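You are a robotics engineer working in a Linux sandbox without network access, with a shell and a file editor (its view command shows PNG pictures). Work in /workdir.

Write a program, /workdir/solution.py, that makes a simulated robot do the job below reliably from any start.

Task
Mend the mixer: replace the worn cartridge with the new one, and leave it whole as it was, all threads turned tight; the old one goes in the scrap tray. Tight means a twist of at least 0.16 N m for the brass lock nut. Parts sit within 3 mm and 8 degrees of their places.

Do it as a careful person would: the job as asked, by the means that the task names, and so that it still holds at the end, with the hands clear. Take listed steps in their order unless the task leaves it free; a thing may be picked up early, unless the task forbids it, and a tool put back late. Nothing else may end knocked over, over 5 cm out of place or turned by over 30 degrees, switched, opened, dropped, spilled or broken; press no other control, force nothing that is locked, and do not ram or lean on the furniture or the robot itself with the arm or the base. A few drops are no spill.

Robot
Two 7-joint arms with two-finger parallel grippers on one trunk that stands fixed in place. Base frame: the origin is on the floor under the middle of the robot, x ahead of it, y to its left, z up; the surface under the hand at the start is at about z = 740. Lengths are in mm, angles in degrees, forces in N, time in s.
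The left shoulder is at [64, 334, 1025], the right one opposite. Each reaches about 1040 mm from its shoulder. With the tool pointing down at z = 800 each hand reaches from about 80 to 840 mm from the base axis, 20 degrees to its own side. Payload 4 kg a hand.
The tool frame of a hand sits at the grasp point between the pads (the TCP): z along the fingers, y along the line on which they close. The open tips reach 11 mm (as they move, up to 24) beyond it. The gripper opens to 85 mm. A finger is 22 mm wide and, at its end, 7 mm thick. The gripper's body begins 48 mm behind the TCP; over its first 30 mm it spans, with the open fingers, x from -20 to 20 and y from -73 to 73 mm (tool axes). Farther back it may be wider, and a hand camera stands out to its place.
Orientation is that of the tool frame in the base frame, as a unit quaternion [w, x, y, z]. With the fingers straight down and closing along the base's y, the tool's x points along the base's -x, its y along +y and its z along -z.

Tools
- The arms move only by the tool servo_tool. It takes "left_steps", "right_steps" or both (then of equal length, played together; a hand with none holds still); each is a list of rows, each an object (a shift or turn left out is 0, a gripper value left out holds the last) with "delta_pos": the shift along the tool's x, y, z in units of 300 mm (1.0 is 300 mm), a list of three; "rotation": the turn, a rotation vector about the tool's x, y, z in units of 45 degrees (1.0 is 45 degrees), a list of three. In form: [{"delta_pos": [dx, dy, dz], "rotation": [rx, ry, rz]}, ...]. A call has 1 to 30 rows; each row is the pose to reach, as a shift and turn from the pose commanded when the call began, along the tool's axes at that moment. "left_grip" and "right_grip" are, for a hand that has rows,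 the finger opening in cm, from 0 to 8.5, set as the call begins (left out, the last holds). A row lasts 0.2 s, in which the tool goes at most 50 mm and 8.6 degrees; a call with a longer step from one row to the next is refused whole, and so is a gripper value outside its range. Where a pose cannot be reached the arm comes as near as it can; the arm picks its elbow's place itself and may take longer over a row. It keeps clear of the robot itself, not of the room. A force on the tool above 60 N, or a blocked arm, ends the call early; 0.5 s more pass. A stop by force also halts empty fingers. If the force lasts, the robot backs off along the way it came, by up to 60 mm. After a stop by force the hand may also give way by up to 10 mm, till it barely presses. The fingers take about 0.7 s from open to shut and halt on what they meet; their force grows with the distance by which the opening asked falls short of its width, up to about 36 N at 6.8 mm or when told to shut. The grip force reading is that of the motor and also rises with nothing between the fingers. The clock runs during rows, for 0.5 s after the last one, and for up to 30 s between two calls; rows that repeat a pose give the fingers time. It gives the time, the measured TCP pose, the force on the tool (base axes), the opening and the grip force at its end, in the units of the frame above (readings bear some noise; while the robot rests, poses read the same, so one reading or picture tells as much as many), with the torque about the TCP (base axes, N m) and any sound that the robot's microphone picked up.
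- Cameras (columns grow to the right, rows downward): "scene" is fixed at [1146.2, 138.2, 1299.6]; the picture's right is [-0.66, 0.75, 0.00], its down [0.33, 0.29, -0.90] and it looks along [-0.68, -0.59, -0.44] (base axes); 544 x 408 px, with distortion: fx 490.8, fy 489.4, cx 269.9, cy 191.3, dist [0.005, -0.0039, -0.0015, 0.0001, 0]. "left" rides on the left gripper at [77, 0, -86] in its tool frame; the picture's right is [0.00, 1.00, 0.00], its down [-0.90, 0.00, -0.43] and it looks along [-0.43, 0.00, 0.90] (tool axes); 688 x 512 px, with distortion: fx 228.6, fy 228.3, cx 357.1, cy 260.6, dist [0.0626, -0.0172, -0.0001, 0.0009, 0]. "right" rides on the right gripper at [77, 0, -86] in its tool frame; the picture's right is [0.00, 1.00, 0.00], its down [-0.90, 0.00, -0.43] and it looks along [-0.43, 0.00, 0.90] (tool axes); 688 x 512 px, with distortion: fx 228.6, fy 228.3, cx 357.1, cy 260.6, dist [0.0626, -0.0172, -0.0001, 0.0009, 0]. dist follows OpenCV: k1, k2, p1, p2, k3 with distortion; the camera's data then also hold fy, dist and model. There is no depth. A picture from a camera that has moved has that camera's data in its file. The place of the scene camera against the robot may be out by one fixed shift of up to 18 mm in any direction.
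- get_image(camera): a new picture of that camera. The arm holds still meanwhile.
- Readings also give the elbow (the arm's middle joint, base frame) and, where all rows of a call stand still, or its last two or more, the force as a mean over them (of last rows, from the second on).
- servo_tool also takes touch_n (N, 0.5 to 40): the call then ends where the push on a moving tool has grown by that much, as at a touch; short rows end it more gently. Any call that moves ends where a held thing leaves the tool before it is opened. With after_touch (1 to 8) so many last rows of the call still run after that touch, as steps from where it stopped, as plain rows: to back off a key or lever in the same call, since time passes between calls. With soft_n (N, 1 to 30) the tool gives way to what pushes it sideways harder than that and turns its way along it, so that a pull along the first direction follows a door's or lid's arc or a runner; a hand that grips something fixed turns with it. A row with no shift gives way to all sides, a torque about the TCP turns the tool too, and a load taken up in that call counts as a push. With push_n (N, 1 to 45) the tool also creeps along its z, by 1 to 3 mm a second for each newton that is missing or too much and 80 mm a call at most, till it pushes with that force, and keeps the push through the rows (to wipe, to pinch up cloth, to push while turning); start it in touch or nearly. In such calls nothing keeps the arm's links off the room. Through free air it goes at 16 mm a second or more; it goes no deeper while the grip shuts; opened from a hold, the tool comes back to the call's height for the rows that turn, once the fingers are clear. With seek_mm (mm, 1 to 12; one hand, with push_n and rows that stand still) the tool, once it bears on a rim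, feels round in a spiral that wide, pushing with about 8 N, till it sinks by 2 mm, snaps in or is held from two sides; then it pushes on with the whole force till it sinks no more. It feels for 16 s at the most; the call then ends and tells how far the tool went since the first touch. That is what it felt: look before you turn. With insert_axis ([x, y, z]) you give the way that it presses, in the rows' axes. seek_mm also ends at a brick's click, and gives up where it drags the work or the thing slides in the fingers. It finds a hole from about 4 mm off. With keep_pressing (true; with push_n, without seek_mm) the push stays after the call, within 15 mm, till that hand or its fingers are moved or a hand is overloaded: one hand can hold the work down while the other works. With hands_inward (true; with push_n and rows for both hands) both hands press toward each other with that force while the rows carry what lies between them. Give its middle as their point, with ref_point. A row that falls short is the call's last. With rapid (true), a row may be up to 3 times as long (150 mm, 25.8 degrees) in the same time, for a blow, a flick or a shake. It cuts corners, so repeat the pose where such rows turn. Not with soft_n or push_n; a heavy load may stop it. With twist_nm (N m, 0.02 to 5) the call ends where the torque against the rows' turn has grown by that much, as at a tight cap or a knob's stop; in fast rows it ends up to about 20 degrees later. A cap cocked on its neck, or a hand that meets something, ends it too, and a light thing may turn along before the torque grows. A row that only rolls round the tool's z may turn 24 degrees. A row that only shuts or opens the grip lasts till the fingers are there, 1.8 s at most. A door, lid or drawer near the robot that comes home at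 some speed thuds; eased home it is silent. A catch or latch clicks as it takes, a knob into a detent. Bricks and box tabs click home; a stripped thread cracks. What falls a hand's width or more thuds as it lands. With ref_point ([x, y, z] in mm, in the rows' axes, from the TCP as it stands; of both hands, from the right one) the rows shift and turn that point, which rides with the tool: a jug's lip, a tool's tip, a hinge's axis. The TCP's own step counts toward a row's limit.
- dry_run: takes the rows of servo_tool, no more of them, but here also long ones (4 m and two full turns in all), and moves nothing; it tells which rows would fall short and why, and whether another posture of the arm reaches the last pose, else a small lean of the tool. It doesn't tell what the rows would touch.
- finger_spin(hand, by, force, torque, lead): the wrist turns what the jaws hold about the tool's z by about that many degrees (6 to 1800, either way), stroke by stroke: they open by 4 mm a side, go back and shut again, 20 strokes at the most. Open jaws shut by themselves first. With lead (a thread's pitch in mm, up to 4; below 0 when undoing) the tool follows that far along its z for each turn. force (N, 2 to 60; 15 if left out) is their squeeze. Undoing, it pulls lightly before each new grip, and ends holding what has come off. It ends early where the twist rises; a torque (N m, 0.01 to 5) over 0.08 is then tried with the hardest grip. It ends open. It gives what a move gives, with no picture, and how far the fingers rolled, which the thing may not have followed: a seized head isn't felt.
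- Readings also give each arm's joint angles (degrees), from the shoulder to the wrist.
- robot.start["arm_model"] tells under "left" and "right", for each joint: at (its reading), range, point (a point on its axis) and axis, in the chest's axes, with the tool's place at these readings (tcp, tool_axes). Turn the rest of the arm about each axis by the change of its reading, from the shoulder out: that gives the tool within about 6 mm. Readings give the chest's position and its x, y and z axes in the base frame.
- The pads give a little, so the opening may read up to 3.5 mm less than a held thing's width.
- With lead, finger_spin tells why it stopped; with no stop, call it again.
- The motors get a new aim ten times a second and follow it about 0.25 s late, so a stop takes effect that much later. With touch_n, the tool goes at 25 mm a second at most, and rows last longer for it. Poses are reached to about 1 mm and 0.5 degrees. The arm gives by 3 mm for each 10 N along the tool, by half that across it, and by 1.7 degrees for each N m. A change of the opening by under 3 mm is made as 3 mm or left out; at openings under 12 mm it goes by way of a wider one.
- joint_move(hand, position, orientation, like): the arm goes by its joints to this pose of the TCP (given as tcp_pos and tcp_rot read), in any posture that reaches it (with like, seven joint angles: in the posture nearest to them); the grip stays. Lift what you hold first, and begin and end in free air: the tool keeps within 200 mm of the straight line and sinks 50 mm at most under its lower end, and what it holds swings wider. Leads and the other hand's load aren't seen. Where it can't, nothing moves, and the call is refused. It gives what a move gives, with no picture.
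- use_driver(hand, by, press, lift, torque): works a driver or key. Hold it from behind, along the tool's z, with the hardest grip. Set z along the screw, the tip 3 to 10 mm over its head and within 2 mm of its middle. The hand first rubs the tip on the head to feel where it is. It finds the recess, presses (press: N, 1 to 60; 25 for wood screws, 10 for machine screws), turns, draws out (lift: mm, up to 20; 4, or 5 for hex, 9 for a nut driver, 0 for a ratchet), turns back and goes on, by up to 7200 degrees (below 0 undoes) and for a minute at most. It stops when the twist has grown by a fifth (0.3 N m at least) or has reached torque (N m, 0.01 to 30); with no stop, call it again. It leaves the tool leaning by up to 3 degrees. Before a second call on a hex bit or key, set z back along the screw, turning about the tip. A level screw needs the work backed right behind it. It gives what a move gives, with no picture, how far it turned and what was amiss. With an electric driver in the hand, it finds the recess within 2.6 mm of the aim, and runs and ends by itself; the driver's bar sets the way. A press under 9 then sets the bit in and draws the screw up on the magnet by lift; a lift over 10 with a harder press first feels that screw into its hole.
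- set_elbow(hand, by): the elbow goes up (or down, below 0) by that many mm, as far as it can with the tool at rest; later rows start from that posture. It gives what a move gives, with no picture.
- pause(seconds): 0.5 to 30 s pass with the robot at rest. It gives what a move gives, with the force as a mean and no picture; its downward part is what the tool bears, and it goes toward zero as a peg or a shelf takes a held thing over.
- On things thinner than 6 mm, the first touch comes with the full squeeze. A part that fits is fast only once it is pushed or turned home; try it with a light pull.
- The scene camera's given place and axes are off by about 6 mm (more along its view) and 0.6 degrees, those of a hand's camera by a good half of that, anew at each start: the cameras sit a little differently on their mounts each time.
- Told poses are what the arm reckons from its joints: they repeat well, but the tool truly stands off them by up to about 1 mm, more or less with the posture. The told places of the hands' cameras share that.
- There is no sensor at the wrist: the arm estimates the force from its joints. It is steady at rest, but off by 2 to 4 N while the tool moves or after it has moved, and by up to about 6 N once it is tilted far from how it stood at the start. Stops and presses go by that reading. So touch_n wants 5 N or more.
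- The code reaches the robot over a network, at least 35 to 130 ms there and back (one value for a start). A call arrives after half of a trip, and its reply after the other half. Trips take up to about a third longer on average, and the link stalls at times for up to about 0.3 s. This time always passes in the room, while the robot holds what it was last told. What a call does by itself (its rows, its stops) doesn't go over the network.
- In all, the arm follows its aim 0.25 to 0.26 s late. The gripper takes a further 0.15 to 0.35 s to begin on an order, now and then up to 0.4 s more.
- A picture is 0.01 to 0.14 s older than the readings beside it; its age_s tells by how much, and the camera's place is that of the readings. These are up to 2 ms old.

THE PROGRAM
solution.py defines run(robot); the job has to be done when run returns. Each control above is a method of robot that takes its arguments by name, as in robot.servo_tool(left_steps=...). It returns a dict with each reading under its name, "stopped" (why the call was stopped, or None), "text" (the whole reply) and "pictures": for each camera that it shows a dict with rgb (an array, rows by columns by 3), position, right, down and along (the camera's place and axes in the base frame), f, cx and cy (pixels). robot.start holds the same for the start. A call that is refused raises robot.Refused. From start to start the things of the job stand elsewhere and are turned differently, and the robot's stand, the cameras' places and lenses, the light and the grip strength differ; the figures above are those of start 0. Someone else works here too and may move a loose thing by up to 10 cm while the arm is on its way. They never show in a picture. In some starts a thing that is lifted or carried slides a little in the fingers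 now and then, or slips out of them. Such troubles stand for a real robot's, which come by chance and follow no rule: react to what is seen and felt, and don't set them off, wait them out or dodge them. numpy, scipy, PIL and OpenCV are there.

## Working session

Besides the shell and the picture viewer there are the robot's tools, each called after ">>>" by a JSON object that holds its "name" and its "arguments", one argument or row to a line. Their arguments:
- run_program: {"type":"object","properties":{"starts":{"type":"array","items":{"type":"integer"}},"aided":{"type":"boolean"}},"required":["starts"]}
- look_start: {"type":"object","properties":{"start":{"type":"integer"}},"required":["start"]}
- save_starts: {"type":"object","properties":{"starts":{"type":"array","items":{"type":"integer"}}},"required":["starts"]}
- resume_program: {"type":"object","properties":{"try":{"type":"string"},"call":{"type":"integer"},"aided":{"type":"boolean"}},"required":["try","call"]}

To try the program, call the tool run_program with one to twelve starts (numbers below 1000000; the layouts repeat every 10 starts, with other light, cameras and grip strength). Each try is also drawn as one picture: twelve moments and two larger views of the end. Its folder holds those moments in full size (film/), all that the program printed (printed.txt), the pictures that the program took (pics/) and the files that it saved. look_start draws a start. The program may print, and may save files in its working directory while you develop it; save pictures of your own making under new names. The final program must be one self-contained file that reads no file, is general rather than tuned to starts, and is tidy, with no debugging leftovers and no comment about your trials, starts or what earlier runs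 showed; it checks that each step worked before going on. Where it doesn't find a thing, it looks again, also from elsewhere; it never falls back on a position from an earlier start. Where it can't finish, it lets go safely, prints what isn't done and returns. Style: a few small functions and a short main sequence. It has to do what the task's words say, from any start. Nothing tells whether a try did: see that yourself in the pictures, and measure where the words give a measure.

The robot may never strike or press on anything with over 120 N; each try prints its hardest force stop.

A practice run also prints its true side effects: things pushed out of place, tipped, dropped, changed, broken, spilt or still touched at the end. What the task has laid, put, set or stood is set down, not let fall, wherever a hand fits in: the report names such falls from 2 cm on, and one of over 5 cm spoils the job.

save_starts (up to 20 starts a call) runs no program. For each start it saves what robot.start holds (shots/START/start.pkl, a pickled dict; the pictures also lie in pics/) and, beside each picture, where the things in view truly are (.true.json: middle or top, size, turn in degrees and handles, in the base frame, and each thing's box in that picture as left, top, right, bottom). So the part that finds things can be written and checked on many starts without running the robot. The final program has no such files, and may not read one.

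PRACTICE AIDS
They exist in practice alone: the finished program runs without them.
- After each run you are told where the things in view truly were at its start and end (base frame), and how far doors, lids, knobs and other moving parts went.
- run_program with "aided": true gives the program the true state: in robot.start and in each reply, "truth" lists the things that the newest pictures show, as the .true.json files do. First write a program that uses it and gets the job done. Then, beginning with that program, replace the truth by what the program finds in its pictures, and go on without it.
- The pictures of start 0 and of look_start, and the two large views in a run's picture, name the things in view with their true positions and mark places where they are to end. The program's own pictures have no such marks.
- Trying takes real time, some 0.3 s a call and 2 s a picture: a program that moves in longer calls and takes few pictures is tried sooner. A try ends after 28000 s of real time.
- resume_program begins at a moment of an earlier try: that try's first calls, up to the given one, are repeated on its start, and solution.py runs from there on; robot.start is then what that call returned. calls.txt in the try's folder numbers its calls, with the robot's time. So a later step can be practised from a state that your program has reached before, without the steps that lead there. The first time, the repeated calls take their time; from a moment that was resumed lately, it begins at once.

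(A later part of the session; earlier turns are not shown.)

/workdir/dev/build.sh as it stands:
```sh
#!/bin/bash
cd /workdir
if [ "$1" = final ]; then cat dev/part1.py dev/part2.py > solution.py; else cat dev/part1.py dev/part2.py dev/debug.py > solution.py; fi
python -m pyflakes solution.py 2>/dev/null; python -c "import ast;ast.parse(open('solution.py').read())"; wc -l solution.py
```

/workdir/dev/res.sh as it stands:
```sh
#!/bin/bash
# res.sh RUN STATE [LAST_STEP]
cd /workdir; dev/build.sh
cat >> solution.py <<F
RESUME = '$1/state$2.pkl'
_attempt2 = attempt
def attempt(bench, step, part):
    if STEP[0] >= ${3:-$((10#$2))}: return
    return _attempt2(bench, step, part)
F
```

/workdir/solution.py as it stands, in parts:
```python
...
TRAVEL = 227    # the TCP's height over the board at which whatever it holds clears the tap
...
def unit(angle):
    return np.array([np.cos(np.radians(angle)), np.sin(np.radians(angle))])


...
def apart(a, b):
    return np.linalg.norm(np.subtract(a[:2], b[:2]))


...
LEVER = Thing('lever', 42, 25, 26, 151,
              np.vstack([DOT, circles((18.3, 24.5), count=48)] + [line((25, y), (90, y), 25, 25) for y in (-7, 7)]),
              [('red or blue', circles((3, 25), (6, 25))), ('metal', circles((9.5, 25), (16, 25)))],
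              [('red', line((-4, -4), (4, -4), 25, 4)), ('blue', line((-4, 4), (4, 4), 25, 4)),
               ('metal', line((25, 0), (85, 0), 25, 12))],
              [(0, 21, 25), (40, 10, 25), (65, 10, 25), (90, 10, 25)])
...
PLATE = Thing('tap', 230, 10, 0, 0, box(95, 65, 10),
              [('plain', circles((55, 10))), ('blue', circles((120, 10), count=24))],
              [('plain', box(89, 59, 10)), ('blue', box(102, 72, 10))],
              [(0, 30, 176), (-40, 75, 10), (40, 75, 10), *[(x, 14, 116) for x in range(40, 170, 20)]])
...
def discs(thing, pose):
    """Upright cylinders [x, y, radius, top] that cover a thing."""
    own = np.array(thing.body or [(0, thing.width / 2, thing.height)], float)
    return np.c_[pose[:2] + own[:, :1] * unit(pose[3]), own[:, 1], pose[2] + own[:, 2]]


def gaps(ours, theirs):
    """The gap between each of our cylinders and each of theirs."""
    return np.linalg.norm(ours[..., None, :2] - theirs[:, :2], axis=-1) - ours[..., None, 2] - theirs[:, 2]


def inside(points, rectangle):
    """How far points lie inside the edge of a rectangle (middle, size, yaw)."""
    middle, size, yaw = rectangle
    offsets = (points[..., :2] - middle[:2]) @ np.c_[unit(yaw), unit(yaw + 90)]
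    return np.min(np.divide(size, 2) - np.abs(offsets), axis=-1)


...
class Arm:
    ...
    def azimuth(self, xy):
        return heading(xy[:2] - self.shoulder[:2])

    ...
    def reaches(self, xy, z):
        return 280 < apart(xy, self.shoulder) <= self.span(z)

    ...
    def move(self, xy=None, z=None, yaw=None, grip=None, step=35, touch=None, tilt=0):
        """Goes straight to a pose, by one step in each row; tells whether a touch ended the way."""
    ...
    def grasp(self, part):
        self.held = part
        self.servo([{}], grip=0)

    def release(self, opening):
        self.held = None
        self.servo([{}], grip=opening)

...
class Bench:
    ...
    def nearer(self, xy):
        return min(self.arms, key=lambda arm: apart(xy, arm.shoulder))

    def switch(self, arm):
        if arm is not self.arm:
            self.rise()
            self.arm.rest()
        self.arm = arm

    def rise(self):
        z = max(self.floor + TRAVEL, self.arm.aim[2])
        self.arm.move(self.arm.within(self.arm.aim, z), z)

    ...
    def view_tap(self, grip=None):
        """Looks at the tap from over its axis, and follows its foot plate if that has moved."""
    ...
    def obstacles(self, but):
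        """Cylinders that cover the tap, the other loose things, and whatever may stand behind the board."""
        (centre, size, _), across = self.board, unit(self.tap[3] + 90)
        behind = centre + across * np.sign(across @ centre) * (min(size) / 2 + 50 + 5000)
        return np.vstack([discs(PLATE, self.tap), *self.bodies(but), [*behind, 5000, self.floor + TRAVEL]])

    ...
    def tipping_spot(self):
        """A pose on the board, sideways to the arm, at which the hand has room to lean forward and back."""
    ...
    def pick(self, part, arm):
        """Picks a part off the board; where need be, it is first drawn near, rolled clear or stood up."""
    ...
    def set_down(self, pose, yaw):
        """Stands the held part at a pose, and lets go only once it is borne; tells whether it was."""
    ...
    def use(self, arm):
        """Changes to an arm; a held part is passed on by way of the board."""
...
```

>>> {"name": "run_program", "arguments": {
  "starts": [110],
  "aided": true
}}

```text
start 110: the program ran to its end; ended at 527 s after 222 calls; force stops 0; side effects: none; picture: runs/041_start110/film.png
truly, at the start (base frame, mm): new cartridge middle [477.0, -357.0, 796.0], turned -7.0 degrees; tap lever middle [699.0, -320.0, 913.0], turned -135.0 degrees; chrome shroud middle [672.0, -347.0, 877.0], turned -135.0 degrees; scrap tray top [465.0, -513.0, 755.0], turned 30.0 degrees; scrap tray middle [465.0, -513.0, 763.0], turned -150.0 degrees
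truly, at the end (base frame, mm): new cartridge middle [672.0, -347.0, 872.0], turned -6.0 degrees; tap lever middle [700.0, -320.0, 913.0], turned -136.0 degrees; chrome shroud middle [673.0, -347.0, 877.0], turned -135.0 degrees; worn cartridge middle [468.0, -513.0, 800.0], turned -135.0 degrees; scrap tray top [465.0, -514.0, 755.0], turned 30.0 degrees; scrap tray middle [465.0, -514.0, 763.0], turned -150.0 degrees
```

```bash
cd /workdir; grep -n "TRUE chrome\|=== \|Trying\|mended\|lean_over\|draw_near" runs/041_start110/printed.txt | cut -c1-220
```

```text
3:        TRUE chrome shroud [672.0, -347.0, 877.0] yaw -135.0 tilt 0 [853.0, 901.0]
5:=== [0] step 1 after call 0: prepare tap
67:=== [61] step 2 after call 25: take_off lever
93:=== [84] step 3 after call 39: take_off shroud
117:        TRUE chrome shroud [702.0, -147.0, 775.0] yaw -120.0 tilt 0 [751.0, 799.0]
126:=== [111] step 4 after call 53: take_off lock nut
175:=== [203] step 5 after call 88: take_off thrust ring
201:=== [233] step 6 after call 103: take worn cartridge
212:=== [248] step 7 after call 110: scrap worn cartridge
233:=== [262] step 8 after call 119: put_on new cartridge
265:=== [292] step 9 after call 135: put_on thrust ring
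295:=== [320] step 10 after call 150: put_on lock nut
347:=== [453] step 11 after call 183: put_on shroud
364:        TRUE chrome shroud [671.0, -348.0, 962.0] yaw -135.0 tilt 0 [938.0, 986.0]
382:        TRUE chrome shroud [673.0, -347.0, 877.0] yaw -135.0 tilt 0 [853.0, 901.0]
388:=== [492] step 12 after call 204: put_on lever
421:The mixer is mended.
```

```bash
cd /workdir; dev/res.sh 041_start110 11 12
```

```text
1153 solution.py
```

>>> {"name": "resume_program", "arguments": {
  "try": "040_start110",
  "call": 183,
  "aided": true
}}

```text
start 110: the program ran to its end; ended at 580 s after 56 calls; force stops 0; side effects: none; picture: runs/042_start110/film.png
truly, at the start (base frame, mm): new cartridge middle [477.0, -357.0, 796.0], turned -7.0 degrees; tap lever middle [699.0, -320.0, 913.0], turned -135.0 degrees; chrome shroud middle [672.0, -347.0, 877.0], turned -135.0 degrees; scrap tray top [465.0, -513.0, 755.0], turned 30.0 degrees; scrap tray middle [465.0, -513.0, 763.0], turned -150.0 degrees
truly, at the end (base frame, mm): new cartridge middle [673.0, -347.0, 872.0], turned -7.0 degrees; tap lever middle [700.0, -320.0, 913.0], turned -136.0 degrees; chrome shroud middle [672.0, -347.0, 877.0], turned 59.0 degrees; worn cartridge middle [468.0, -513.0, 800.0], turned -140.0 degrees; scrap tray top [465.0, -513.0, 755.0], turned 30.0 degrees; scrap tray middle [465.0, -513.0, 763.0], turned -150.0 degrees
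```

```bash
cd /workdir; grep -v "search \|^ *$" runs/042_start110/printed.txt | cut -c1-250 | head -70
```

```text
        TRUE new cartridge [672.0, -347.0, 872.0] yaw -7.0 tilt 0 [827.0, 918.0]
        TRUE tap lever [609.0, -231.0, 763.0] yaw -135.0 tilt 0 [751.0, 776.0]
        TRUE brass lock nut [672.0, -347.0, 875.0] yaw 155.0 tilt 0 [854.0, 896.0]
        TRUE chrome shroud [702.0, -147.0, 775.0] yaw -120.0 tilt 0 [751.0, 799.0]
        TRUE mixer tap body [699.0, -321.0, 809.0] yaw -135.0 tilt 0 [751.0, 867.0]
        TRUE blue work board [662.0, -294.0, 745.0] yaw -135.0 tilt 0 [740.0, 751.0]
        TRUE mixer leaflet [859.0, -600.0, 873.0] yaw -151.0 tilt 0 [740.0, 1005.0]
        TRUE scrap tray [465.0, -513.0, 763.0] yaw -150.0 tilt 0 [751.0, 776.0]
=== [0] step 11 after call 0: put_on shroud
[453.6] travel<hover r [ 702.2 -147.2  977.6] yaw 60.3 F [ 1.2  0.2 -0.3] T 0.03 open 75.1 J [  23   59   40   26  -34  100 -127] {'right_grip': 7.5}  
[455.2] travel<hover r [ 702.5 -147.   844. ] yaw 60.3 F [-0.1  0.   0. ] T -0.11 open 75.1 J [  29   63   40   46  -36   80 -120]   
        TRUE chrome shroud [758.0, -126.0, 775.0] yaw -123.0 tilt 0 [751.0, 799.0]
[455.2] look v001_inspect_locate
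      . fit shroud [ 757.5 -126.3  750.5   43.7] from [ 756.2 -125.7  750.5   43.7] c 0.89 ERR [-0.5 -0.3 -0.5] tilt 0.0 
      . fit shroud-lying [ 755.1 -131.2  750.5   51.4] from [ 754.2 -129.7  750.5   45. ] c 0.43 ERR [-2.9 -5.2 -0.5] tilt 0.0 
      . fit shroud-upturned [ 755.2 -127.6  750.5   43. ] from [ 756.2 -127.7  750.5   43. ] c 0.48 ERR [-2.8 -1.6 -0.5] tilt 0.0 
      . spot shroud [ 757.5 -126.3  750.5   43.7] 0.86 ERR [-0.5 -0.3 -0.5] tilt 0.0 (1.9s)
[458.9] rise<travel r [ 702.4 -148.2  978.2] yaw 60.3 F [-0.3  0.2 -1.4] T 0.06 open 75.1 J [  24   59   40   27  -34   99 -126]   
[463.9] travel<lean_over r [ 712.  -140.6  977.3] yaw -133.5 F [ 0.3 -0.1 -1.5] T -0.09 open 75.1 J [ 19  62  22  16 -21 103  34] {'right_grip': 7.5}  
[465.1] lean_over<hover r [ 757.5 -127.2  977.2] yaw -133.4 tilt 14 F [-0.7  0.4 -1.2] T -0.09 open 75.1 J [ 18  57  22  30 -27  84  40]   
[465.1] look v002_inspect_locate
      . fit shroud [ 757.  -125.5  750.5 -135.7] from [ 757.5 -124.3  750.5 -135.7] c 0.80 ERR [-1.   0.5 -0.5] tilt 0.0 
      . fit shroud-lying [ 757.3 -120.9  750.5   32.4] from [ 757.5 -124.3  750.5   27. ] c 0.39 ERR [-0.7  5.1 -0.5] tilt 0.0 
      . fit shroud-upturned [ 759.1 -124.2  750.5 -134.1] from [ 757.5 -126.3  750.5 -134.1] c 0.61 ERR [ 1.1  1.8 -0.5] tilt 0.0 
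      . spot shroud [ 757.  -125.5  750.5 -135.7] 0.84 ERR [-1.   0.5 -0.5] tilt 0.0 (1.9s)
[468.2] draw_near<pick r [ 754.7 -127.9  977.9] yaw -133.4 tilt 14 F [-0.6  1.1 -1.4] T -0.10 open 75.1 J [ 18  56  22  32 -27  83  40]   
[474.8] draw_near<pick r [ 755.1 -127.6  834.3] yaw -133.4 tilt 14 F [ 0.3  0.4 -1.5] T -0.08 open 75.1 J [ 20  60  18  50 -27  62  46] {'touch_n': 10}  
[477.4] draw_near<pick r [ 754.5 -128.8  790.7] yaw -133.4 tilt 14 F [ 0.3 -1.2 -0.8] T -0.07 open 75.1 J [ 20  63  19  52 -30  58  48] {'touch_n': 10}  
[479.3] grasp<draw_near r [ 754.6 -128.8  790.9] yaw -133.4 tilt 14 F [ 0.2 -1.1 -0.8] T 0.00 open 52.0 J [ 20  63  19  52 -30  58  48] {'right_grip': 0.0}  
[483.9] draw_near<pick r [ 754.7 -127.5  977.2] yaw -133.5 tilt 14 F [-0.9 -0.6 -1.7] T -0.05 open 52.0 J [ 18  56  20  31 -25  84  39]   
      . tipping_spot [ 492.  -349.9  750.5 -132. ] r 430 tw 230 room 20 (2.4s)
[489.1] draw_near<pick r [ 491.6 -349.5  977.8] yaw -131.9 tilt 14 F [ 0.7  0.1 -1. ] T -0.11 open 52.0 J [  8  16  24 104 -22  57  75]   
[495.7] draw_near<pick r [ 492.4 -349.4  862.3] yaw -131.9 tilt 14 F [ 1.1  0.  -1.6] T 0.07 open 52.0 J [  2  27  17 114 -32  39  87] {'touch_n': 6.5}  
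[500.4] draw_near<pick r [ 492.  -349.7  791. ] yaw -131.9 tilt 14 F [-0.2 -0.4 -0.7] T 0.08 open 52.0 J [ -4  35  10 117 -42  28  97] {'touch_n': 6.5} STOP row 20 (right hand): TOUCH 
[501.8] release<draw_near r [ 492.1 -349.7  791. ] yaw -131.9 tilt 14 F [ 0.2 -0.2 -1.5] T 0.09 open 73.2 J [ -4  35  10 117 -42  27  97] {'right_grip': 7.3}  
[503.8] draw_near<pick r [ 490.9 -349.2  977.9] yaw -131.8 tilt 14 F [ 1.1 -1.5 -0.9] T -0.03 open 73.2 J [  6  16  21 104 -21  56  74]   
[505.5] travel<hover r [ 491.9 -350.   843. ] yaw -134.8 F [ 0.1 -0.5 -0.2] T 0.02 open 76.0 J [ 14  32  24 107 -18  44  65] {'right_grip': 7.5}  
        TRUE chrome shroud [496.0, -346.0, 775.0] yaw -121.0 tilt 0 [751.0, 799.0]
[505.5] look v003_inspect_locate
      . fit shroud [ 494.5 -346.6  750.5 -134.5] from [ 496.  -345.9  750.5 -134.5] c 0.90 ERR [-1.5 -0.6 -0.5] tilt 0.0 
      . fit shroud-lying [ 500.1 -350.   750.5   26.4] from [ 496.  -347.9  750.5   21. ] c 0.38 ERR [ 4.1 -4.  -0.5] tilt 0.0 
      . fit shroud-upturned [ 496.7 -345.4  750.5 -134.5] from [ 496.  -345.9  750.5 -134.5] c 0.55 ERR [ 0.7  0.6 -0.5] tilt 0.0 
      . spot shroud [ 494.5 -346.6  750.5 -134.5] 0.90 ERR [-1.5 -0.6 -0.5] tilt 0.0 (1.3s)
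[508.1] travel<lift r [ 494.8 -346.4  842.9] yaw -135.0 F [ 0.6 -0.4  0.3] T -0.03 open 76.0 J [ 14  33  23 106 -18  44  64]   
[511.1] lift<pick r [ 494.5 -346.5  790.2] yaw -135.0 F [ 0.9 -0.7 -0.2] T 0.00 open 76.0 J [ 12  38  21 109 -22  37  68] {'touch_n': 10}  
[512.9] grasp<lift r [ 494.6 -346.5  790.5] yaw -135.0 F [ 1.1 -0.7 -0.2] T 0.05 open 52.4 J [ 12  38  21 109 -22  37  68] {'right_grip': 0.0}  
[514.3] lift<pick r [ 494.6 -346.6  820.7] yaw -135.0 F [ 0.8 -0.5 -0.8] T 0.02 open 52.4 J [ 13  35  23 107 -20  41  66]   
[516.1] rise<travel r [ 494.7 -346.4  977.4] yaw -135.0 F [-0.6  0.2 -0.8] T 0.03 open 52.4 J [ 18  22  28  95 -11  66  58]   
[521.1] travel<view_tap r [ 657.1 -348.   977.3] yaw 61.1 F [ 0.3  0.7 -0.4] T 0.01 open 52.4 J [ 22  52  61  57 -43  92 -93]   
[522.3] travel<view_tap r [ 672.4 -347.7  977.5] yaw 45.0 F [-0.1 -0.3 -0.8] T -0.02 open 52.4 J [  20   54   63   52  -46   94 -110]   
        TRUE chrome shroud [672.0, -348.0, 962.0] yaw 59.0 tilt 0 [938.0, 986.0]
[522.3] look v004_view_tap_put_on
      . fit tap [ 672.8 -348.6  750.5   45.3] from [ 673.  -348.5  750.5   45.2] c 0.41  
      . fit tap [ 672.8 -348.6  750.5   45.3] from [ 667.7 -352.2  750.5   45. ] c 0.41  
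      . fit shroud [ 672.4 -347.7  936.8   45. ] from [ 672.4 -347.7  935.5   45. ] c 0.77 ERR [ 0.4  0.3 -1.2] tilt 0.0 
[529.7] feel<new r [ 672.2 -347.7  893.9] yaw 45.0 F [0.2 0.4 0.2] T 0.03 open 52.4 J [  22   58   61   62  -48   84 -106] {'touch_n': 6.5} STOP row 25 (right hand): TOUCH 
      . feel 0.7 
[531.0] release<put_on r [ 672.2 -347.7  893.8] yaw 45.0 F [ 0.4  0.5 -0.7] T 0.03 open 73.2 J [  22   58   61   62  -48   84 -106] {'right_grip': 7.3}  
[532.8] press_shroud<put_on r [ 671.7 -347.8  954.4] yaw 45.0 F [-0.1 -0.3 -0.7] T -0.04 open 73.2 J [  21   54   62   56  -46   90 -109]   
[534.4] press_shroud<put_on r [ 671.9 -347.8  954.3] yaw 45.2 F [-0.3 -0.5 -1.5] T -0.05 open 27.9 J [  20   55   62   55  -46   91 -109] {'right_grip': 2.8}  
[535.4] press_shroud<put_on r [ 671.7 -348.1  932. ] yaw 45.0 F [-0.3 -0.6 -1. ] T 0.07 open 27.9 J [  21   56   61   58  -46   88 -108]   
[536.8] feel<new r [ 672.1 -348.   925.7] yaw 45.0 F [-0.7 -1.   0.6] T 0.01 open 27.9 J [  21   56   61   58  -46   87 -108] {'touch_n': 6.5} STOP row 4 (right hand): TOUCH 
      . feel 1.2 
[539.9] press<press_shroud r [ 671.8 -348.4  924.2] yaw 45.3 F [-7.1 -0.1 32. ] T 0.12 open 27.9 J [  21   56   60   59  -46   86 -107] {'push_n': 32}  ['heard: snap']
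[540.8] press<press_shroud r [ 671.8 -348.9  946.5] yaw 45.2 F [-0.1 -0.5 -0.8] T 0.08 open 26.8 J [  21   54   60   57  -45   89 -109]  STOP row 2 (right hand): the held thing left the tool; the commanded pose is now the measured one 
[542.0] put_on r [ 671.2 -348.3  977.9] yaw 45.2 F [-0.4 -0.1 -0.6] T -0.05 open 26.8 J [  20   53   60   53  -44   93 -111]   
[543.6] travel<view_tap r [ 672.2 -347.8  977.5] yaw 45.3 F [-0.5  0.3 -0.5] T 0.01 open 85.2 J [  20   53   60   52  -44   93 -111] {'right_grip': 8.5}  
        TRUE chrome shroud [672.0, -347.0, 877.0] yaw 59.0 tilt 0 [853.0, 901.0]
[543.6] look v005_view_tap_put_on
      . fit tap [ 672.9 -348.4  750.5   45.3] from [ 672.8 -348.6  750.5   45.3] c 0.43  
```

View /workdir/runs/042_start110/film.png

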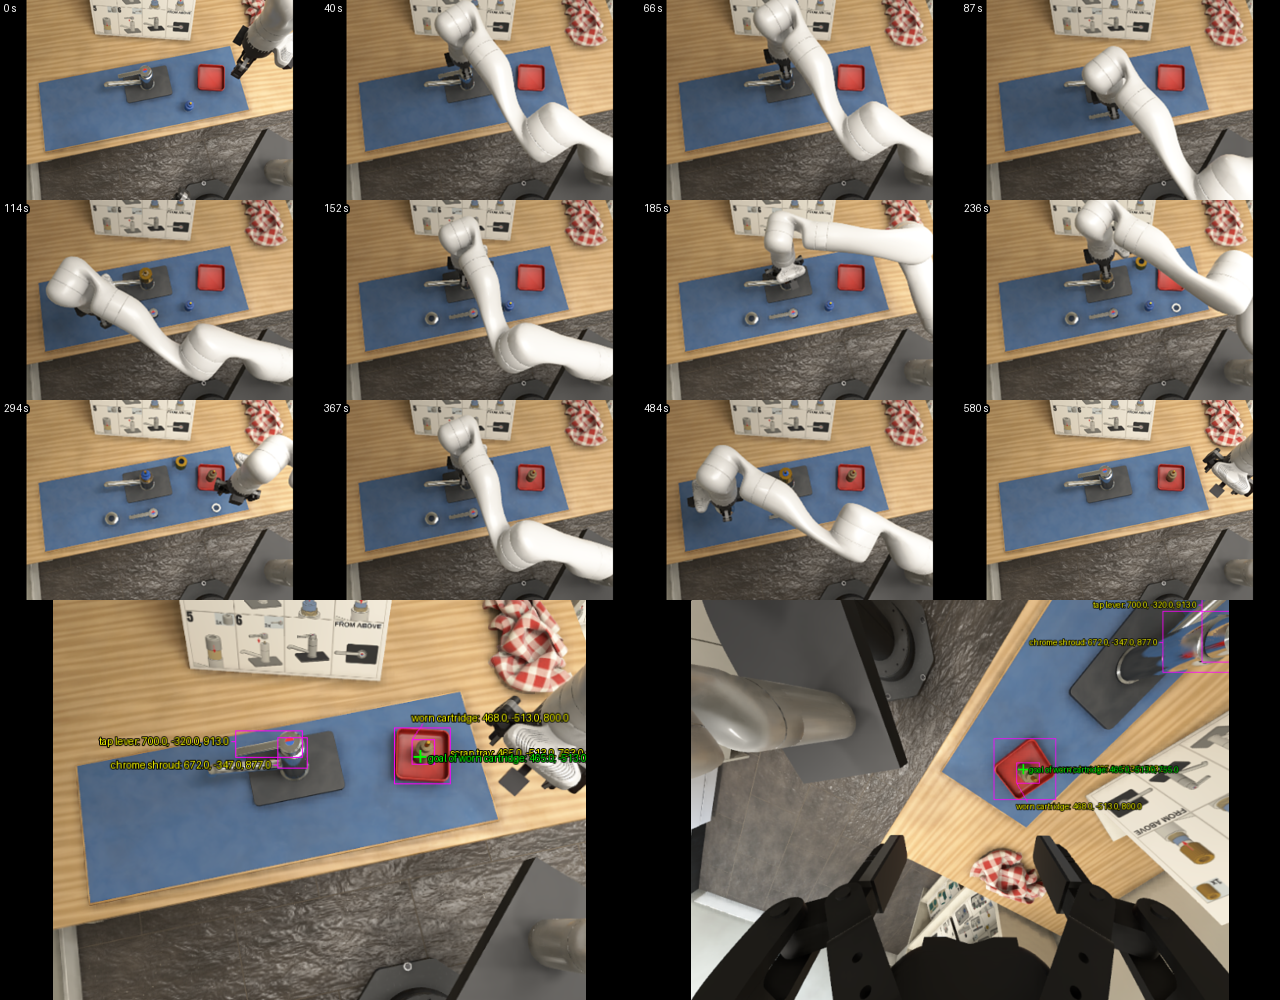

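```bash
cd /workdir; cat > dev/far.py <<'E'


def displace(bench, part, rng):
    arm = bench.arm
    for _ in range(20000):
        t = np.r_[bench.tap[:2] + rng.uniform(-450, 450, 2), bench.floor, 0]
        near = bench.nearer(t)
        stale = t - np.r_[rng.uniform(50, 100) * unit(near.azimuth(t) + rng.uniform(-50, 50)), 0, 0]
        d = apart(t, near.shoulder)
        if 722 < d < 800 and inside(t, bench.board) > (100 if part is LEVER else 35) and inside(stale, bench.board) > 25 and near.reaches(stale, bench.floor + 136) and \
           min(gaps(discs(part, p), bench.obstacles(but=part)).min() for p in (t, stale)) > 35 and \
           gaps(np.array([[*(t[:2] - 70 * unit(near.azimuth(t))), 55, 0]]), discs(PLATE, bench.tap)[[0, 3, 5, 7, 9]]).min() > 0: break
    else:
        print('INJECT none'); return
    bench.pick(part, near); bench.use(near); arm = bench.arm
    spot, tilt = bench.tipping_spot(), 28
    bench.set_down(spot, spot[3])
    arm.move(spot[:2] + 7 * unit(spot[3]), z=bench.floor + part.hold, tilt=tilt, step=8); arm.grasp(part); arm.move(z=bench.floor + TRAVEL, tilt=tilt)
    arm.move(t, yaw=arm.azimuth(t) + 180 + rng.uniform(-15, 15), tilt=tilt)
    arm.move(z=bench.floor + part.hold - 12, step=4, touch=6.5, tilt=tilt); arm.release(part.width + 20)
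    arm.move(z=bench.floor + TRAVEL, tilt=tilt)
    stale[3] = bench.tap[3]
    bench.places[part.name] = stale
    bench.rise(); bench.switch(bench.main); bench.view_tap()
    print('INJECT far', part.name, t, round(d), 'stale', stale)

_attempt3, RNG3 = attempt, np.random.default_rng(int(time.time()))
def attempt(bench, step, part):
    if step is put_on:
        try: displace(bench, part, RNG3)
        except Stuck as e:
            print('INJECT failed', e); bench.arm.move(z=bench.arm.aim[2] + 40, tilt=bench.arm.aim_tilt)
    return _attempt3(bench, step, part)
E
dev/build.sh; cat dev/far.py >> solution.py
```

```text
1153 solution.py
```

>>> {"name": "run_program", "arguments": {
  "starts": [60,68,65],
  "aided": true
}}

```text
start 60: the program ran to its end; ended at 801 s after 319 calls; force stops 0; side effects: none; picture: runs/043_start60/film.png
truly, at the start (base frame, mm): new cartridge middle [477.0, -357.0, 796.0], turned -7.0 degrees; tap lever middle [699.0, -320.0, 913.0], turned -135.0 degrees; chrome shroud middle [672.0, -347.0, 877.0], turned -135.0 degrees; scrap tray top [465.0, -513.0, 755.0], turned 30.0 degrees; blue work board middle [662.0, -294.0, 745.0], turned -135.0 degrees; mixer tap body middle [699.0, -321.0, 809.0], turned -135.0 degrees
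truly, at the end (base frame, mm): new cartridge middle [672.0, -347.0, 872.0], turned -7.0 degrees; tap lever middle [701.0, -321.0, 913.0], turned -137.0 degrees; chrome shroud middle [673.0, -347.0, 877.0], turned -157.0 degrees; worn cartridge middle [468.0, -513.0, 800.0], turned -135.0 degrees; scrap tray top [465.0, -513.0, 755.0], turned 30.0 degrees; scrap tray middle [465.0, -513.0, 763.0], turned -150.0 degrees

start 68: the program ran to its end; ended at 1137 s after 446 calls; force stops 0; side effects: none; picture: runs/043_start68/film.png
truly, at the start (base frame, mm): new cartridge middle [682.0, 38.0, 796.0], turned -96.0 degrees; tap lever middle [721.0, 218.0, 913.0], turned -90.0 degrees; chrome shroud middle [721.0, 180.0, 877.0], turned -90.0 degrees; scrap tray top [605.0, -96.0, 755.0], turned 129.0 degrees
truly, at the end (base frame, mm): tap lever middle [722.0, 219.0, 913.0], turned -91.0 degrees; chrome shroud middle [721.0, 180.0, 877.0], turned -112.0 degrees; worn cartridge middle [608.0, -96.0, 800.0], turned -89.0 degrees; scrap tray top [605.0, -96.0, 755.0], turned 129.0 degrees

start 65: the program ran to its end; ended at 570 s after 242 calls; force stops 0; side effects: none; picture: runs/043_start65/film.png
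truly, at the start (base frame, mm): new cartridge middle [667.0, -71.0, 796.0], turned -177.0 degrees; tap lever middle [621.0, 118.0, 913.0], turned -90.0 degrees; chrome shroud middle [621.0, 80.0, 877.0], turned -90.0 degrees; scrap tray top [460.0, -76.0, 755.0], turned 96.0 degrees; scrap tray middle [460.0, -76.0, 763.0], turned -84.0 degrees; mixer tap body middle [621.0, 117.0, 809.0], turned -90.0 degrees; blue work board middle [576.0, 110.0, 745.0], turned -90.0 degrees
truly, at the end (base frame, mm): tap lever middle [620.0, 118.0, 913.0], turned -89.0 degrees; chrome shroud middle [621.0, 80.0, 877.0], turned -90.0 degrees; worn cartridge middle [460.0, -74.0, 800.0], turned -90.0 degrees; scrap tray top [460.0, -76.0, 755.0], turned 96.0 degrees
```

```bash
cd /workdir; for s in 60 68 65; do echo "#### $s"; sed -n '/step 7 after/,$p' runs/043_start$s/printed.txt | grep  "INJECT\|=== \|Trying\|mended\|Given\|lean_over<\|grasp<draw_near\|release<draw\|spot \|TRUE.*tilt [1-9]" | cut -c1-170; done
```

```text
#### 60
=== [246] step 7 after call 111: scrap worn cartridge
      . spot scrap tray [ 467.1 -512.1  750.7   30. ] 0.82 ERR [ 2.1  0.9 -0.3] tilt 0.0 (1.7s)
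      . spot worn cartridge [ 467.  -513.5  754.7   44.9] 0.97 ERR [ 0.  -0.5 -0.3] tilt 0.0 (2.2s)
INJECT none
=== [259] step 8 after call 120: put_on new cartridge
      . spot new cartridge [ 477.7 -356.3  750.7   43.3] 0.99 ERR [ 0.7  0.7 -0.3] tilt 0.0 (1.4s)
INJECT none
=== [294] step 9 after call 136: put_on thrust ring
      . spot thrust ring [ 371.9 -425.8  750.7  106.1] 0.93 ERR [-0.1  0.2 -0.3] tilt 0.0 
INJECT none
=== [325] step 10 after call 151: put_on lock nut
      . spot lock nut [ 602.3 -497.3  750.7   44.1] 1.00 ERR [-0.7 -0.3 -0.3] tilt 0.0 (1.4s)
      . spot shroud [ 702.4 -146.9  750.7   60.4] 0.97 ERR [-0.6  0.1 -0.3] tilt 0.0 (1.7s)
      . tipping_spot [ 484.7 -363.3  750.7 -134. ] r 430 tw 230 room 20 (1.9s)
INJECT far shroud [742.  -65.3 750.7   0. ] 737 stale [ 678.3 -114.6  750.7   45.5]
=== [526] step 11 after call 207: put_on shroud
      . spot shroud [748.9 -61.3 750.7  48.1] 0.87 ERR [-0.1  0.7 -0.3] tilt 0.0 (1.1s)
[541.5] lean_over<hover r [748.5 -61.4 977.8] yaw -128.4 tilt 18 F [ 1.3 -2.1  0.4] T 0.10 open 76.2 J [17 55 -1 34 -9 76 35]   
      . spot shroud [ 748.7  -60.9  750.7 -126.9] 0.89 ERR [-0.3  1.1 -0.3] tilt 0.0 (1.3s)
[554.8] grasp<draw_near r [746.1 -64.4 791.2] yaw -128.4 tilt 18 F [ 0.2 -0.4  1.8] T 0.10 open 52.7 J [16 62 -3 54 -9 50 40] {'right_grip': 0.0}  
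      . tipping_spot [ 484.7 -363.3  750.7 -134. ] r 430 tw 230 room 20 (2.3s)
[576.9] release<draw_near r [ 484.6 -362.2  791.1] yaw -134.2 tilt 18 F [-0.1 -1.4  0.3] T 0.19 open 72.8 J [-25  36 -12 120 -27  18  87] {'right_grip': 7.3}  
      . spot shroud [ 487.1 -358.9  750.7 -134. ] 0.94 ERR [-0.9  1.1 -0.3] tilt 0.0 (1.3s)
      . spot lever [ 582.3 -257.3  750.7   45.7] 0.98 ERR [-0.3  0.1 -0.3] tilt 0.0 yaw -0.3 
      . tipping_spot [ 484.7 -363.3  750.7 -134. ] r 430 tw 230 room 20 (1.9s)
INJECT far lever [ 766.3 -157.5  750.7    0. ] 732 stale [ 701.9 -127.2  750.7   45.4]
=== [675] step 12 after call 270: put_on lever
      . spot lever [ 774.6 -155.6  750.7  185.8] 0.98 ERR [ 1.6  0.7 -0.3] tilt 0.0 yaw 1.8 
[690.4] lean_over<hover r [ 774.8 -156.1  977.2] yaw -144.4 tilt 16 F [ 1.  -2.1  0.5] T 0.07 open 65.3 J [10 55 -2 34 -5 77 25]   
      . spot lever [ 773.6 -155.   750.7  184.2] 0.98 ERR [ 0.7  1.4 -0.3] tilt 0.0 yaw 0.2 
Trying again: the fingers met something on their way to the lever.
[710.7] lean_over<hover r [ 773.4 -154.5  978. ] yaw 163.8 tilt 17 F [-1.  -2.4  0.9] T 0.25 open 65.3 J [ 20  55  11  34   0  77 -31]   
      . spot lever [ 774.5 -155.5  750.7  184.5] 0.98 ERR [ 1.6  0.9 -0.3] tilt 0.0 yaw 0.5 
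[724.3] grasp<draw_near r [ 770.7 -155.   776.6] yaw 164.0 tilt 17 F [-0.2 -1.8  0.5] T 0.18 open 42.2 J [ 22  63  11  54   0  49 -34] {'right_grip': 0.0}  
      . tipping_spot [ 484.7 -363.3  750.7 -134. ] r 430 tw 230 room 20 (2.0s)
[747.4] release<draw_near r [ 485.4 -364.4  777.1] yaw -133.6 tilt 17 F [ 0.4 -2.4  0.1] T 0.09 open 61.9 J [-28  38 -18 120 -14  16  75] {'right_grip': 6.2}  
      . spot lever [ 487.9 -361.7  750.7  244.9] 0.94 ERR [-0.5  0.6 -0.3] tilt 0.0 yaw -1.1 
        TRUE tap lever [701.0, -321.0, 913.0] yaw -137.0 tilt 3 [897.0, 928.0]
The mixer is mended.
#### 68
=== [253] step 7 after call 109: scrap worn cartridge
      . spot scrap tray [607.1 -95.  750.9  39.3] 0.87 ERR [ 2.1  1.  -0.1] tilt 0.0 (1.7s)
      . spot worn cartridge [607.6 -97.2 754.9  87.1] 0.99 ERR [-0.4 -1.2 -0.1] tilt 0.0 (2.1s)
      . spot new cartridge [681.9  39.2 750.9  90.6] 1.00 ERR [-0.1  1.2 -0.1] tilt 0.0 (1.4s)
      . tipping_spot [609.6 525.4 750.9 110. ] r 580 tw 90 room 20 (1.7s)
INJECT far new cartridge [760.4 577.4 750.9   0. ] 739 stale [724.9 536.7 750.9  90.5]
=== [327] step 8 after call 144: put_on new cartridge
      . spot new cartridge [765.  581.8 750.9  69.3] 0.97 ERR [-1.  -0.2 -0.1] tilt 0.0 (2.3s)
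[343.3] lean_over<hover l [765.6 580.9 978. ] yaw -130.3 tilt 18 F [ 0.4 -0.2  2.8] T 0.06 open 58.4 J [-11  58  21  29  -9  79 -29]   
      . spot new cartridge [ 765.7  582.6  750.9 -135.9] 0.91 ERR [-0.3  0.6 -0.1] tilt 0.0 (1.3s)
[355.8] grasp<draw_near l [762.7 579.6 818. ] yaw -130.2 tilt 18 F [ 0.9 -0.9  2.5] T -0.16 open 34.8 J [ -8  62  20  50  -9  54 -30] {'left_grip': 0.0}  
      . tipping_spot [609.6 525.4 750.9 110. ] r 580 tw 90 room 20 (1.7s)
[369.9] release<draw_near l [609.4 525.2 933.7] yaw 109.9 tilt 18 F [ 0.1 -0.4  1.2] T -0.11 open 55.6 J [-38  46 -20  64  -4  73  95] {'left_grip': 5.5}  ['heard: thud']
      . spot new cartridge [610.5 521.4 750.9  87.8] 1.00 ERR [-0.5  0.4 -0.1] tilt 0.0 (1.6s)
        TRUE new cartridge [720.0, 180.0, 956.0] yaw -94.0 tilt 1 [910.0, 1002.0]
      . spot thrust ring [629.5 408.9 750.9  87.4] 1.00 ERR [-0.5 -0.1 -0.1] tilt 0.0 
      . tipping_spot [609.6 525.4 750.9 110. ] r 580 tw 90 room 20 (1.8s)
INJECT far thrust ring [760.4 564.  750.9   0. ] 735 stale [733.5 516.9 750.9  90.4]
=== [451] step 9 after call 197: put_on thrust ring
      . spot thrust ring None 0.00  
      . spot thrust ring [765.8 566.1 750.9 157.6] 0.76 ERR [-0.2  1.1 -0.1] tilt 0.0 
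[472.8] lean_over<hover l [765.7 566.6 977.7] yaw -131.4 tilt 17 F [-0.2 -1.6  2.1] T 0.06 open 58.4 J [-13  57   7  29   3  80 -33]   
      . spot thrust ring [ 766.6  567.2  750.9 -135.5] 0.99 ERR [ 0.6  2.2 -0.1] tilt 0.0 
[487.3] grasp<draw_near l [763.9 564.6 776.2] yaw -131.0 tilt 17 F [ 0.4 -2.2  1.5] T 0.09 open 34.8 J [-12  65   8  51   3  51 -36] {'left_grip': 0.0}  
      . tipping_spot [609.6 525.4 750.9 110. ] r 580 tw 90 room 20 (2.0s)
[511.4] release<draw_near l [610.  525.6 776.8] yaw 110.0 tilt 17 F [1.  0.9 4.4] T -0.05 open 54.9 J [-43  59 -29  73  10  54  90] {'left_grip': 5.5}  
      . spot thrust ring [609.6 523.1 750.9  87.3] 1.00 ERR [-0.4  0.1 -0.1] tilt 0.0 
        TRUE thrust ring [721.0, 180.0, 958.0] yaw -114.0 tilt 1 [953.0, 963.0]
Trying again: the left hand did not get where it was sent.
      . free_spot thrust ring [650.5  41.1 750.9  90.6] 
      . spot thrust ring [649.9  40.7 750.9 157.8] 0.99 ERR [-0.1 -0.3 -0.1] tilt 0.0 
      . spot thrust ring [649.9  40.9 750.9 158.5] 0.99 ERR [-0.1 -0.1 -0.1] tilt 0.0 
      . spot lock nut [585.6 102.8 750.9 -36. ] 1.00 ERR [-5.4  1.8 -0.1] tilt 0.0 (1.3s)
      . tipping_spot [593.5  50.9 750.9 -54. ] r 655 tw 270 room 14 (1.3s)
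INJECT far lock nut [ 767.7 -108.6  750.9    0. ] 739 stale [ 734.9 -175.4  750.9   90.4]
=== [696] step 10 after call 296: put_on lock nut
      . spot lock nut [ 773.3 -102.6  750.9   -4.2] 1.00 ERR [-1.7  5.4 -0.1] tilt 0.0 (1.2s)
[713.7] lean_over<hover r [ 773.5 -102.5  978. ] yaw -131.9 tilt 18 F [-0.7  0.3  0.7] T 0.02 open 70.5 J [12 57 -5 30 -6 78 34]   
      . spot lock nut [ 775.4 -102.   750.9 -132. ] 0.95 ERR [ 0.4  6.  -0.1] tilt 0.0 (1.2s)
[727.7] grasp<draw_near r [ 772.4 -105.7  789.6] yaw -132.1 tilt 18 F [-0.1 -1.7  2.6] T -0.04 open 46.8 J [11 64 -6 50 -6 51 38] {'right_grip': 0.0}  
Trying again: the lock nut is not in the fingers.
[737.5] lean_over<hover r [ 775.4 -102.2  977.7] yaw -131.8 tilt 19 F [-0.2 -0.6  1.5] T -0.11 open 68.8 J [12 58 -6 29 -5 78 34]   
      . spot lock nut [ 789.  -107.4  750.9 -113.6] 0.86 ERR [ 1.   5.6 -0.1] tilt 0.0 (1.4s)
[742.1] lean_over<hover r [ 788.7 -107.6  978.3] yaw -132.6 tilt 22 F [-1.   0.  -0.2] T -0.09 open 68.4 J [10 57 -7 31 -6 74 35]   
      . spot lock nut [ 788.7 -107.2  750.9 -132.1] 0.97 ERR [ 0.7  5.8 -0.1] tilt 0.0 (1.3s)
[755.8] grasp<draw_near r [ 785.  -111.3  790.3] yaw -132.7 tilt 22 F [-1.2  0.2  1.6] T -0.08 open 47.6 J [ 9 64 -9 51 -6 47 40] {'right_grip': 0.0}  
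      . tipping_spot [593.5  50.9 750.9 -54. ] r 655 tw 270 room 14 (1.8s)
[778.0] release<draw_near r [593.   50.9 789.9] yaw -53.8 tilt 21 F [-1.2  0.4 -0.1] T -0.09 open 68.0 J [ 17  67 -25  50   1  69  98] {'right_grip': 6.8}  
      . spot lock nut [592.7  51.  750.9 158.8] 1.00 ERR [-0.3 -0.  -0.1] tilt 0.0 (1.2s)
      . spot shroud [600.2 340.8 750.9 158. ] 0.98 ERR [-0.8  0.8 -0.1] tilt 0.0 (1.3s)
      . tipping_spot [609.2 403.5 750.9  98. ] r 550 tw 90 room 20 (1.8s)
INJECT far shroud [771.8 526.  750.9   0. ] 735 stale [707.7 469.5 750.9  90.3]
=== [1003] step 11 after call 390: put_on shroud
      . spot shroud [777.6 529.4 750.9 -11.4] 0.85 ERR [-0.4  0.4 -0.1] tilt 0.0 (1.8s)
[1019.8] lean_over<hover l [777.9 529.5 978. ] yaw -134.0 tilt 17 F [-0.4 -1.7  0.8] T 0.05 open 73.6 J [ -8  58  14  29  -3  80 -31]   
      . spot shroud [ 777.8  529.7  750.9 -139.1] 0.95 ERR [-0.2  0.7 -0.1] tilt 0.0 (1.4s)
[1033.5] grasp<draw_near l [775.1 526.7 791. ] yaw -133.9 tilt 17 F [ 2.4 -0.9  4.7] T 0.05 open 52.4 J [ -6  64  14  50  -3  52 -33] {'left_grip': 0.0}  
      . tipping_spot [609.2 403.5 750.9  98. ] r 550 tw 90 room 20 (1.5s)
[1056.5] release<draw_near l [609.  404.2 791.4] yaw 98.0 tilt 17 F [ 1.7 -0.3  2.5] T 0.03 open 73.2 J [-31  54 -26  80   4  51  94] {'left_grip': 7.3}  
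      . spot shroud [608.5 400.8 750.9  87.3] 0.97 ERR [-0.5 -0.2 -0.1] tilt 0.0 (1.4s)
INJECT none
=== [1102] step 12 after call 429: put_on lever
      . spot lever [589.9 179.5 750.9  90.6] 0.98 ERR [-0.1 -0.5 -0.1] tilt 0.0 yaw 0.6 (1.1s)
        TRUE tap lever [722.0, 219.0, 913.0] yaw -91.0 tilt 3 [897.0, 928.0]
The mixer is mended.
#### 65
=== [234] step 7 after call 109: scrap worn cartridge
      . spot scrap tray [458.9 -73.6 750.7   5.9] 0.86 ERR [-1.1  2.4 -0.3] tilt 0.0 (1.5s)
      . spot worn cartridge [459.5 -74.8 754.7  88.5] 0.98 ERR [-0.5 -0.8 -0.3] tilt 0.0 (2.0s)
INJECT none
=== [246] step 8 after call 118: put_on new cartridge
      . spot new cartridge [668.6 -68.2 750.7 -86.2] 0.97 ERR [ 1.6  2.8 -0.3] tilt 0.0 (1.8s)
      . free_spot new cartridge [590.7 -81.  750.7  90.3] 
      . spot new cartridge [591.9 -82.4 750.7 -90. ] 0.96 ERR [ 1.9  2.6 -0.3] tilt 0.0 (1.9s)
      . spot new cartridge [590.  -84.  750.7  90.3] 0.99 ERR [-0.   1.  -0.3] tilt 0.0 (1.3s)
        TRUE new cartridge [621.0, 78.0, 957.0] yaw -178.0 tilt 1 [911.0, 1003.0]
INJECT none
=== [321] step 9 after call 153: put_on thrust ring
      . spot thrust ring [660.7 337.4 750.7 -90.5] 0.86 ERR [-0.3 -0.6 -0.3] tilt 0.0 
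        TRUE thrust ring [621.0, 79.0, 958.0] yaw 105.0 tilt 1 [953.0, 963.0]
INJECT none
=== [356] step 10 after call 169: put_on lock nut
      . spot lock nut [550.8 329.4 750.7  89.2] 1.00 ERR [-0.2 -0.6 -0.3] tilt 0.0 (3.1s)
INJECT none
=== [494] step 11 after call 202: put_on shroud
      . spot shroud [491.9  99.2 750.7  44.2] 0.95 ERR [-0.1 -0.8 -0.3] tilt 0.0 (1.4s)
INJECT none
=== [535] step 12 after call 224: put_on lever
      . spot lever [510.7 189.1 750.7  89.5] 0.99 ERR [-0.3 -0.9 -0.3] tilt 0.0 yaw -0.5 
        TRUE tap lever [620.0, 118.0, 913.0] yaw -89.0 tilt 3 [897.0, 928.0]
The mixer is mended.
```

```bash
cd /workdir; f=runs/043_start68/printed.txt; grep -v "search \|fit " $f | sed -n '/^\[355.8/,/^\[374/p' | cut -c1-420 | head -12; echo; grep -v "search \|fit " $f | sed -n '/^\[511.4/,/free_spot/p' | cut -c1-520
```

```text
[355.8] grasp<draw_near l [762.7 579.6 818. ] yaw -130.2 tilt 18 F [ 0.9 -0.9  2.5] T -0.16 open 34.8 J [ -8  62  20  50  -9  54 -30] {'left_grip': 0.0}  
[359.8] draw_near<pick l [762.3 579.5 977.2] yaw -130.2 tilt 18 F [ 3.1 -0.7  0.8] T 0.14 open 34.8 J [-10  56  20  32  -8  77 -29]   
      . tipping_spot [609.6 525.4 750.9 110. ] r 580 tw 90 room 20 (1.7s)
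[365.3] draw_near<pick l [608.5 525.5 977. ] yaw 109.9 tilt 18 F [ 3.9 -1.4 -0.5] T -0.21 open 34.8 J [-38  44 -20  60  -4  80  94]   
[368.5] draw_near<pick l [609.4 525.2 933.7] yaw 109.9 tilt 18 F [ 0.1 -0.4  0.4] T -0.10 open 34.8 J [-38  46 -20  64  -4  73  95] {'touch_n': 6.5} STOP row 13 (left hand): TOUCH 
[369.9] release<draw_near l [609.4 525.2 933.7] yaw 109.9 tilt 18 F [ 0.1 -0.4  1.2] T -0.11 open 55.6 J [-38  46 -20  64  -4  73  95] {'left_grip': 5.5}  ['heard: thud']
[371.1] draw_near<pick l [608.9 525.  977.9] yaw 109.9 tilt 18 F [-0.2 -0.7  2.2] T 0.06 open 55.6 J [-38  44 -20  60  -4  80  94]   
[372.8] travel<hover l [609.9 525.6 887.5] yaw 90.4 F [ 2.7 -1.6  2.4] T -0.08 open 55.6 J [-28  46 -16  68  12  67 101] {'left_grip': 5.7}  
        TRUE new cartridge [611.0, 521.0, 796.0] yaw -94.0 tilt 0 [751.0, 842.0]
[372.8] look v026_inspect_locate
      . spot new cartridge [610.5 521.4 750.9  87.8] 1.00 ERR [-0.5  0.4 -0.1] tilt 0.0 (1.6s)
[375.7] travel<lift l [610.4 521.5 887.5] yaw 90.4 F [0.9 2.2 2.2] T -0.01 open 55.6 J [-27  46 -16  69  12  67 101]   

[511.4] release<draw_near l [610.  525.6 776.8] yaw 110.0 tilt 17 F [1.  0.9 4.4] T -0.05 open 54.9 J [-43  59 -29  73  10  54  90] {'left_grip': 5.5}  
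[513.6] draw_near<pick l [609.1 525.4 977.9] yaw 109.8 tilt 17 F [0.6 0.7 2.2] T -0.15 open 54.9 J [-43  46 -32  59   5  80  88]   
[515.4] travel<hover l [609.1 524.6 804.7] yaw 90.5 F [-0.6  0.5  4.1] T 0.12 open 57.6 J [-32  53 -25  73  23  58  93] {'left_grip': 5.7}  
        TRUE thrust ring [610.0, 523.0, 755.0] yaw -114.0 tilt 0 [751.0, 760.0]
[515.4] look v034_inspect_locate
      . spot thrust ring [609.6 523.1 750.9  87.3] 1.00 ERR [-0.4  0.1 -0.1] tilt 0.0 
[517.0] travel<lift l [609.8 523.3 805.1] yaw 90.5 F [1.7 0.9 3.5] T 0.05 open 57.6 J [-32  53 -25  74  23  58  93]   
[519.0] lift<pick l [609.5 523.2 774.8] yaw 90.5 F [ 2.2 -1.2  4.1] T -0.13 open 57.6 J [-32  56 -24  74  24  55  92] {'touch_n': 10}  
[520.5] grasp<lift l [609.3 523.1 775.8] yaw 90.5 F [ 1.  -0.4  3.6] T -0.07 open 34.8 J [-32  56 -24  74  24  55  92] {'left_grip': 0.0}  
[521.9] lift<pick l [609.6 522.5 805.8] yaw 90.5 F [1.1 1.8 2. ] T -0.18 open 34.8 J [-32  53 -25  74  23  58  93]   
[523.7] rise<travel l [608.5 522.7 978. ] yaw 90.5 F [ 1.7 -0.8  2.7] T -0.24 open 34.8 J [-32  43 -28  60  19  81  98]   
[526.7] travel<view_tap l [721.1 180.3 978. ] yaw 90.5 F [-0.9  0.6  2.3] T 0.07 open 34.8 J [ 10  62 -23  18  20 101  73]   
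        TRUE thrust ring [721.0, 180.0, 958.0] yaw -114.0 tilt 1 [953.0, 963.0]
[526.7] look v035_view_tap_put_on
[529.5] put_on l [720.9 180.7 978.1] yaw 90.5 F [-0.9  0.7  2.2] T 0.06 open 34.8 J [ 10  62 -23  18  20 101  73]   
[533.4] feel<new l [720.8 181.  921.7] yaw 90.5 F [ 0.5 -0.6  2.3] T -0.04 open 34.8 J [  7  61 -23  32  20  89  71] {'touch_n': 6.5} STOP row 17 (left hand): TOUCH 
      . feel 13.3 
[551.4] insert<put_on l [723.1 180.2 907.4] yaw 90.3 F [-11.8   2.9   9. ] T 0.13 open 34.8 J [  8  63 -22  30  20  89  71] {'push_n': 10, 'seek_mm': 5}  ['the left tool went since the first touch: [2.1, -1.4, 0.0]']
[553.3] release<put_on l [723.8 179.9 907.2] yaw 90.2 F [-1.2  1.   3.2] T 0.04 open 54.9 J [  8  63 -22  30  20  89  71] {'left_grip': 5.5}  
[554.7] put_on l [726.1 177.9 972.3] yaw 90.2 F [ 0.1 -2.4  0.2] T -0.07 open 54.9 J [ 10  64 -21  16  19 102  74]   
Trying again: the left hand did not get where it was sent.
[555.5] release l [726.2 178.  972.3] yaw 90.2 F [ 0.1 -2.4  0.2] T -0.07 open 54.9 J [ 10  64 -21  16  19 102  74] {'left_grip': 5.5}  
[556.6]  l [725.7 178.4 977.9] yaw 90.2 F [0.6 1.5 1.7] T -0.10 open 54.9 J [ 10  64 -21  12  19 104  75]   
[557.6] travel<view_tap l [720.6 181.1 978.3] yaw 90.3 F [ 0.8 -1.7  1.9] T 0.02 open 54.9 J [ 10  62 -21  17  19 102  74] {'left_grip': 5.5}  
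        TRUE thrust ring [721.0, 180.0, 887.0] yaw -112.0 tilt 0 [883.0, 892.0]
[557.6] look v036_view_tap_lift_off
[560.4] lift_off<take l [720.3 181.6 958.4] yaw 90.3 F [ 2.3 -1.6  2. ] T 0.07 open 54.9 J [  9  61 -22  24  19  97  72]   
[563.4] lift_off<take l [720.2 181.  907.8] yaw 90.3 F [ 1.3 -0.5  2.2] T 0.07 open 54.9 J [  7  61 -22  33  19  87  71] {'touch_n': 10}  
[565.3] grasp<lift_off l [720.3 180.9 908.2] yaw 90.3 F [ 1.5 -0.6  2.2] T 0.07 open 34.8 J [  7  61 -22  33  19  87  71] {'left_grip': 0.0}  
[567.8] lift_off<take l [720.6 180.8 977.9] yaw 90.2 F [ 0.2 -2.1  2.6] T -0.20 open 34.8 J [ 10  62 -21  17  18 101  74]   
      . free_spot thrust ring [650.5  41.1 750.9  90.6] 
```

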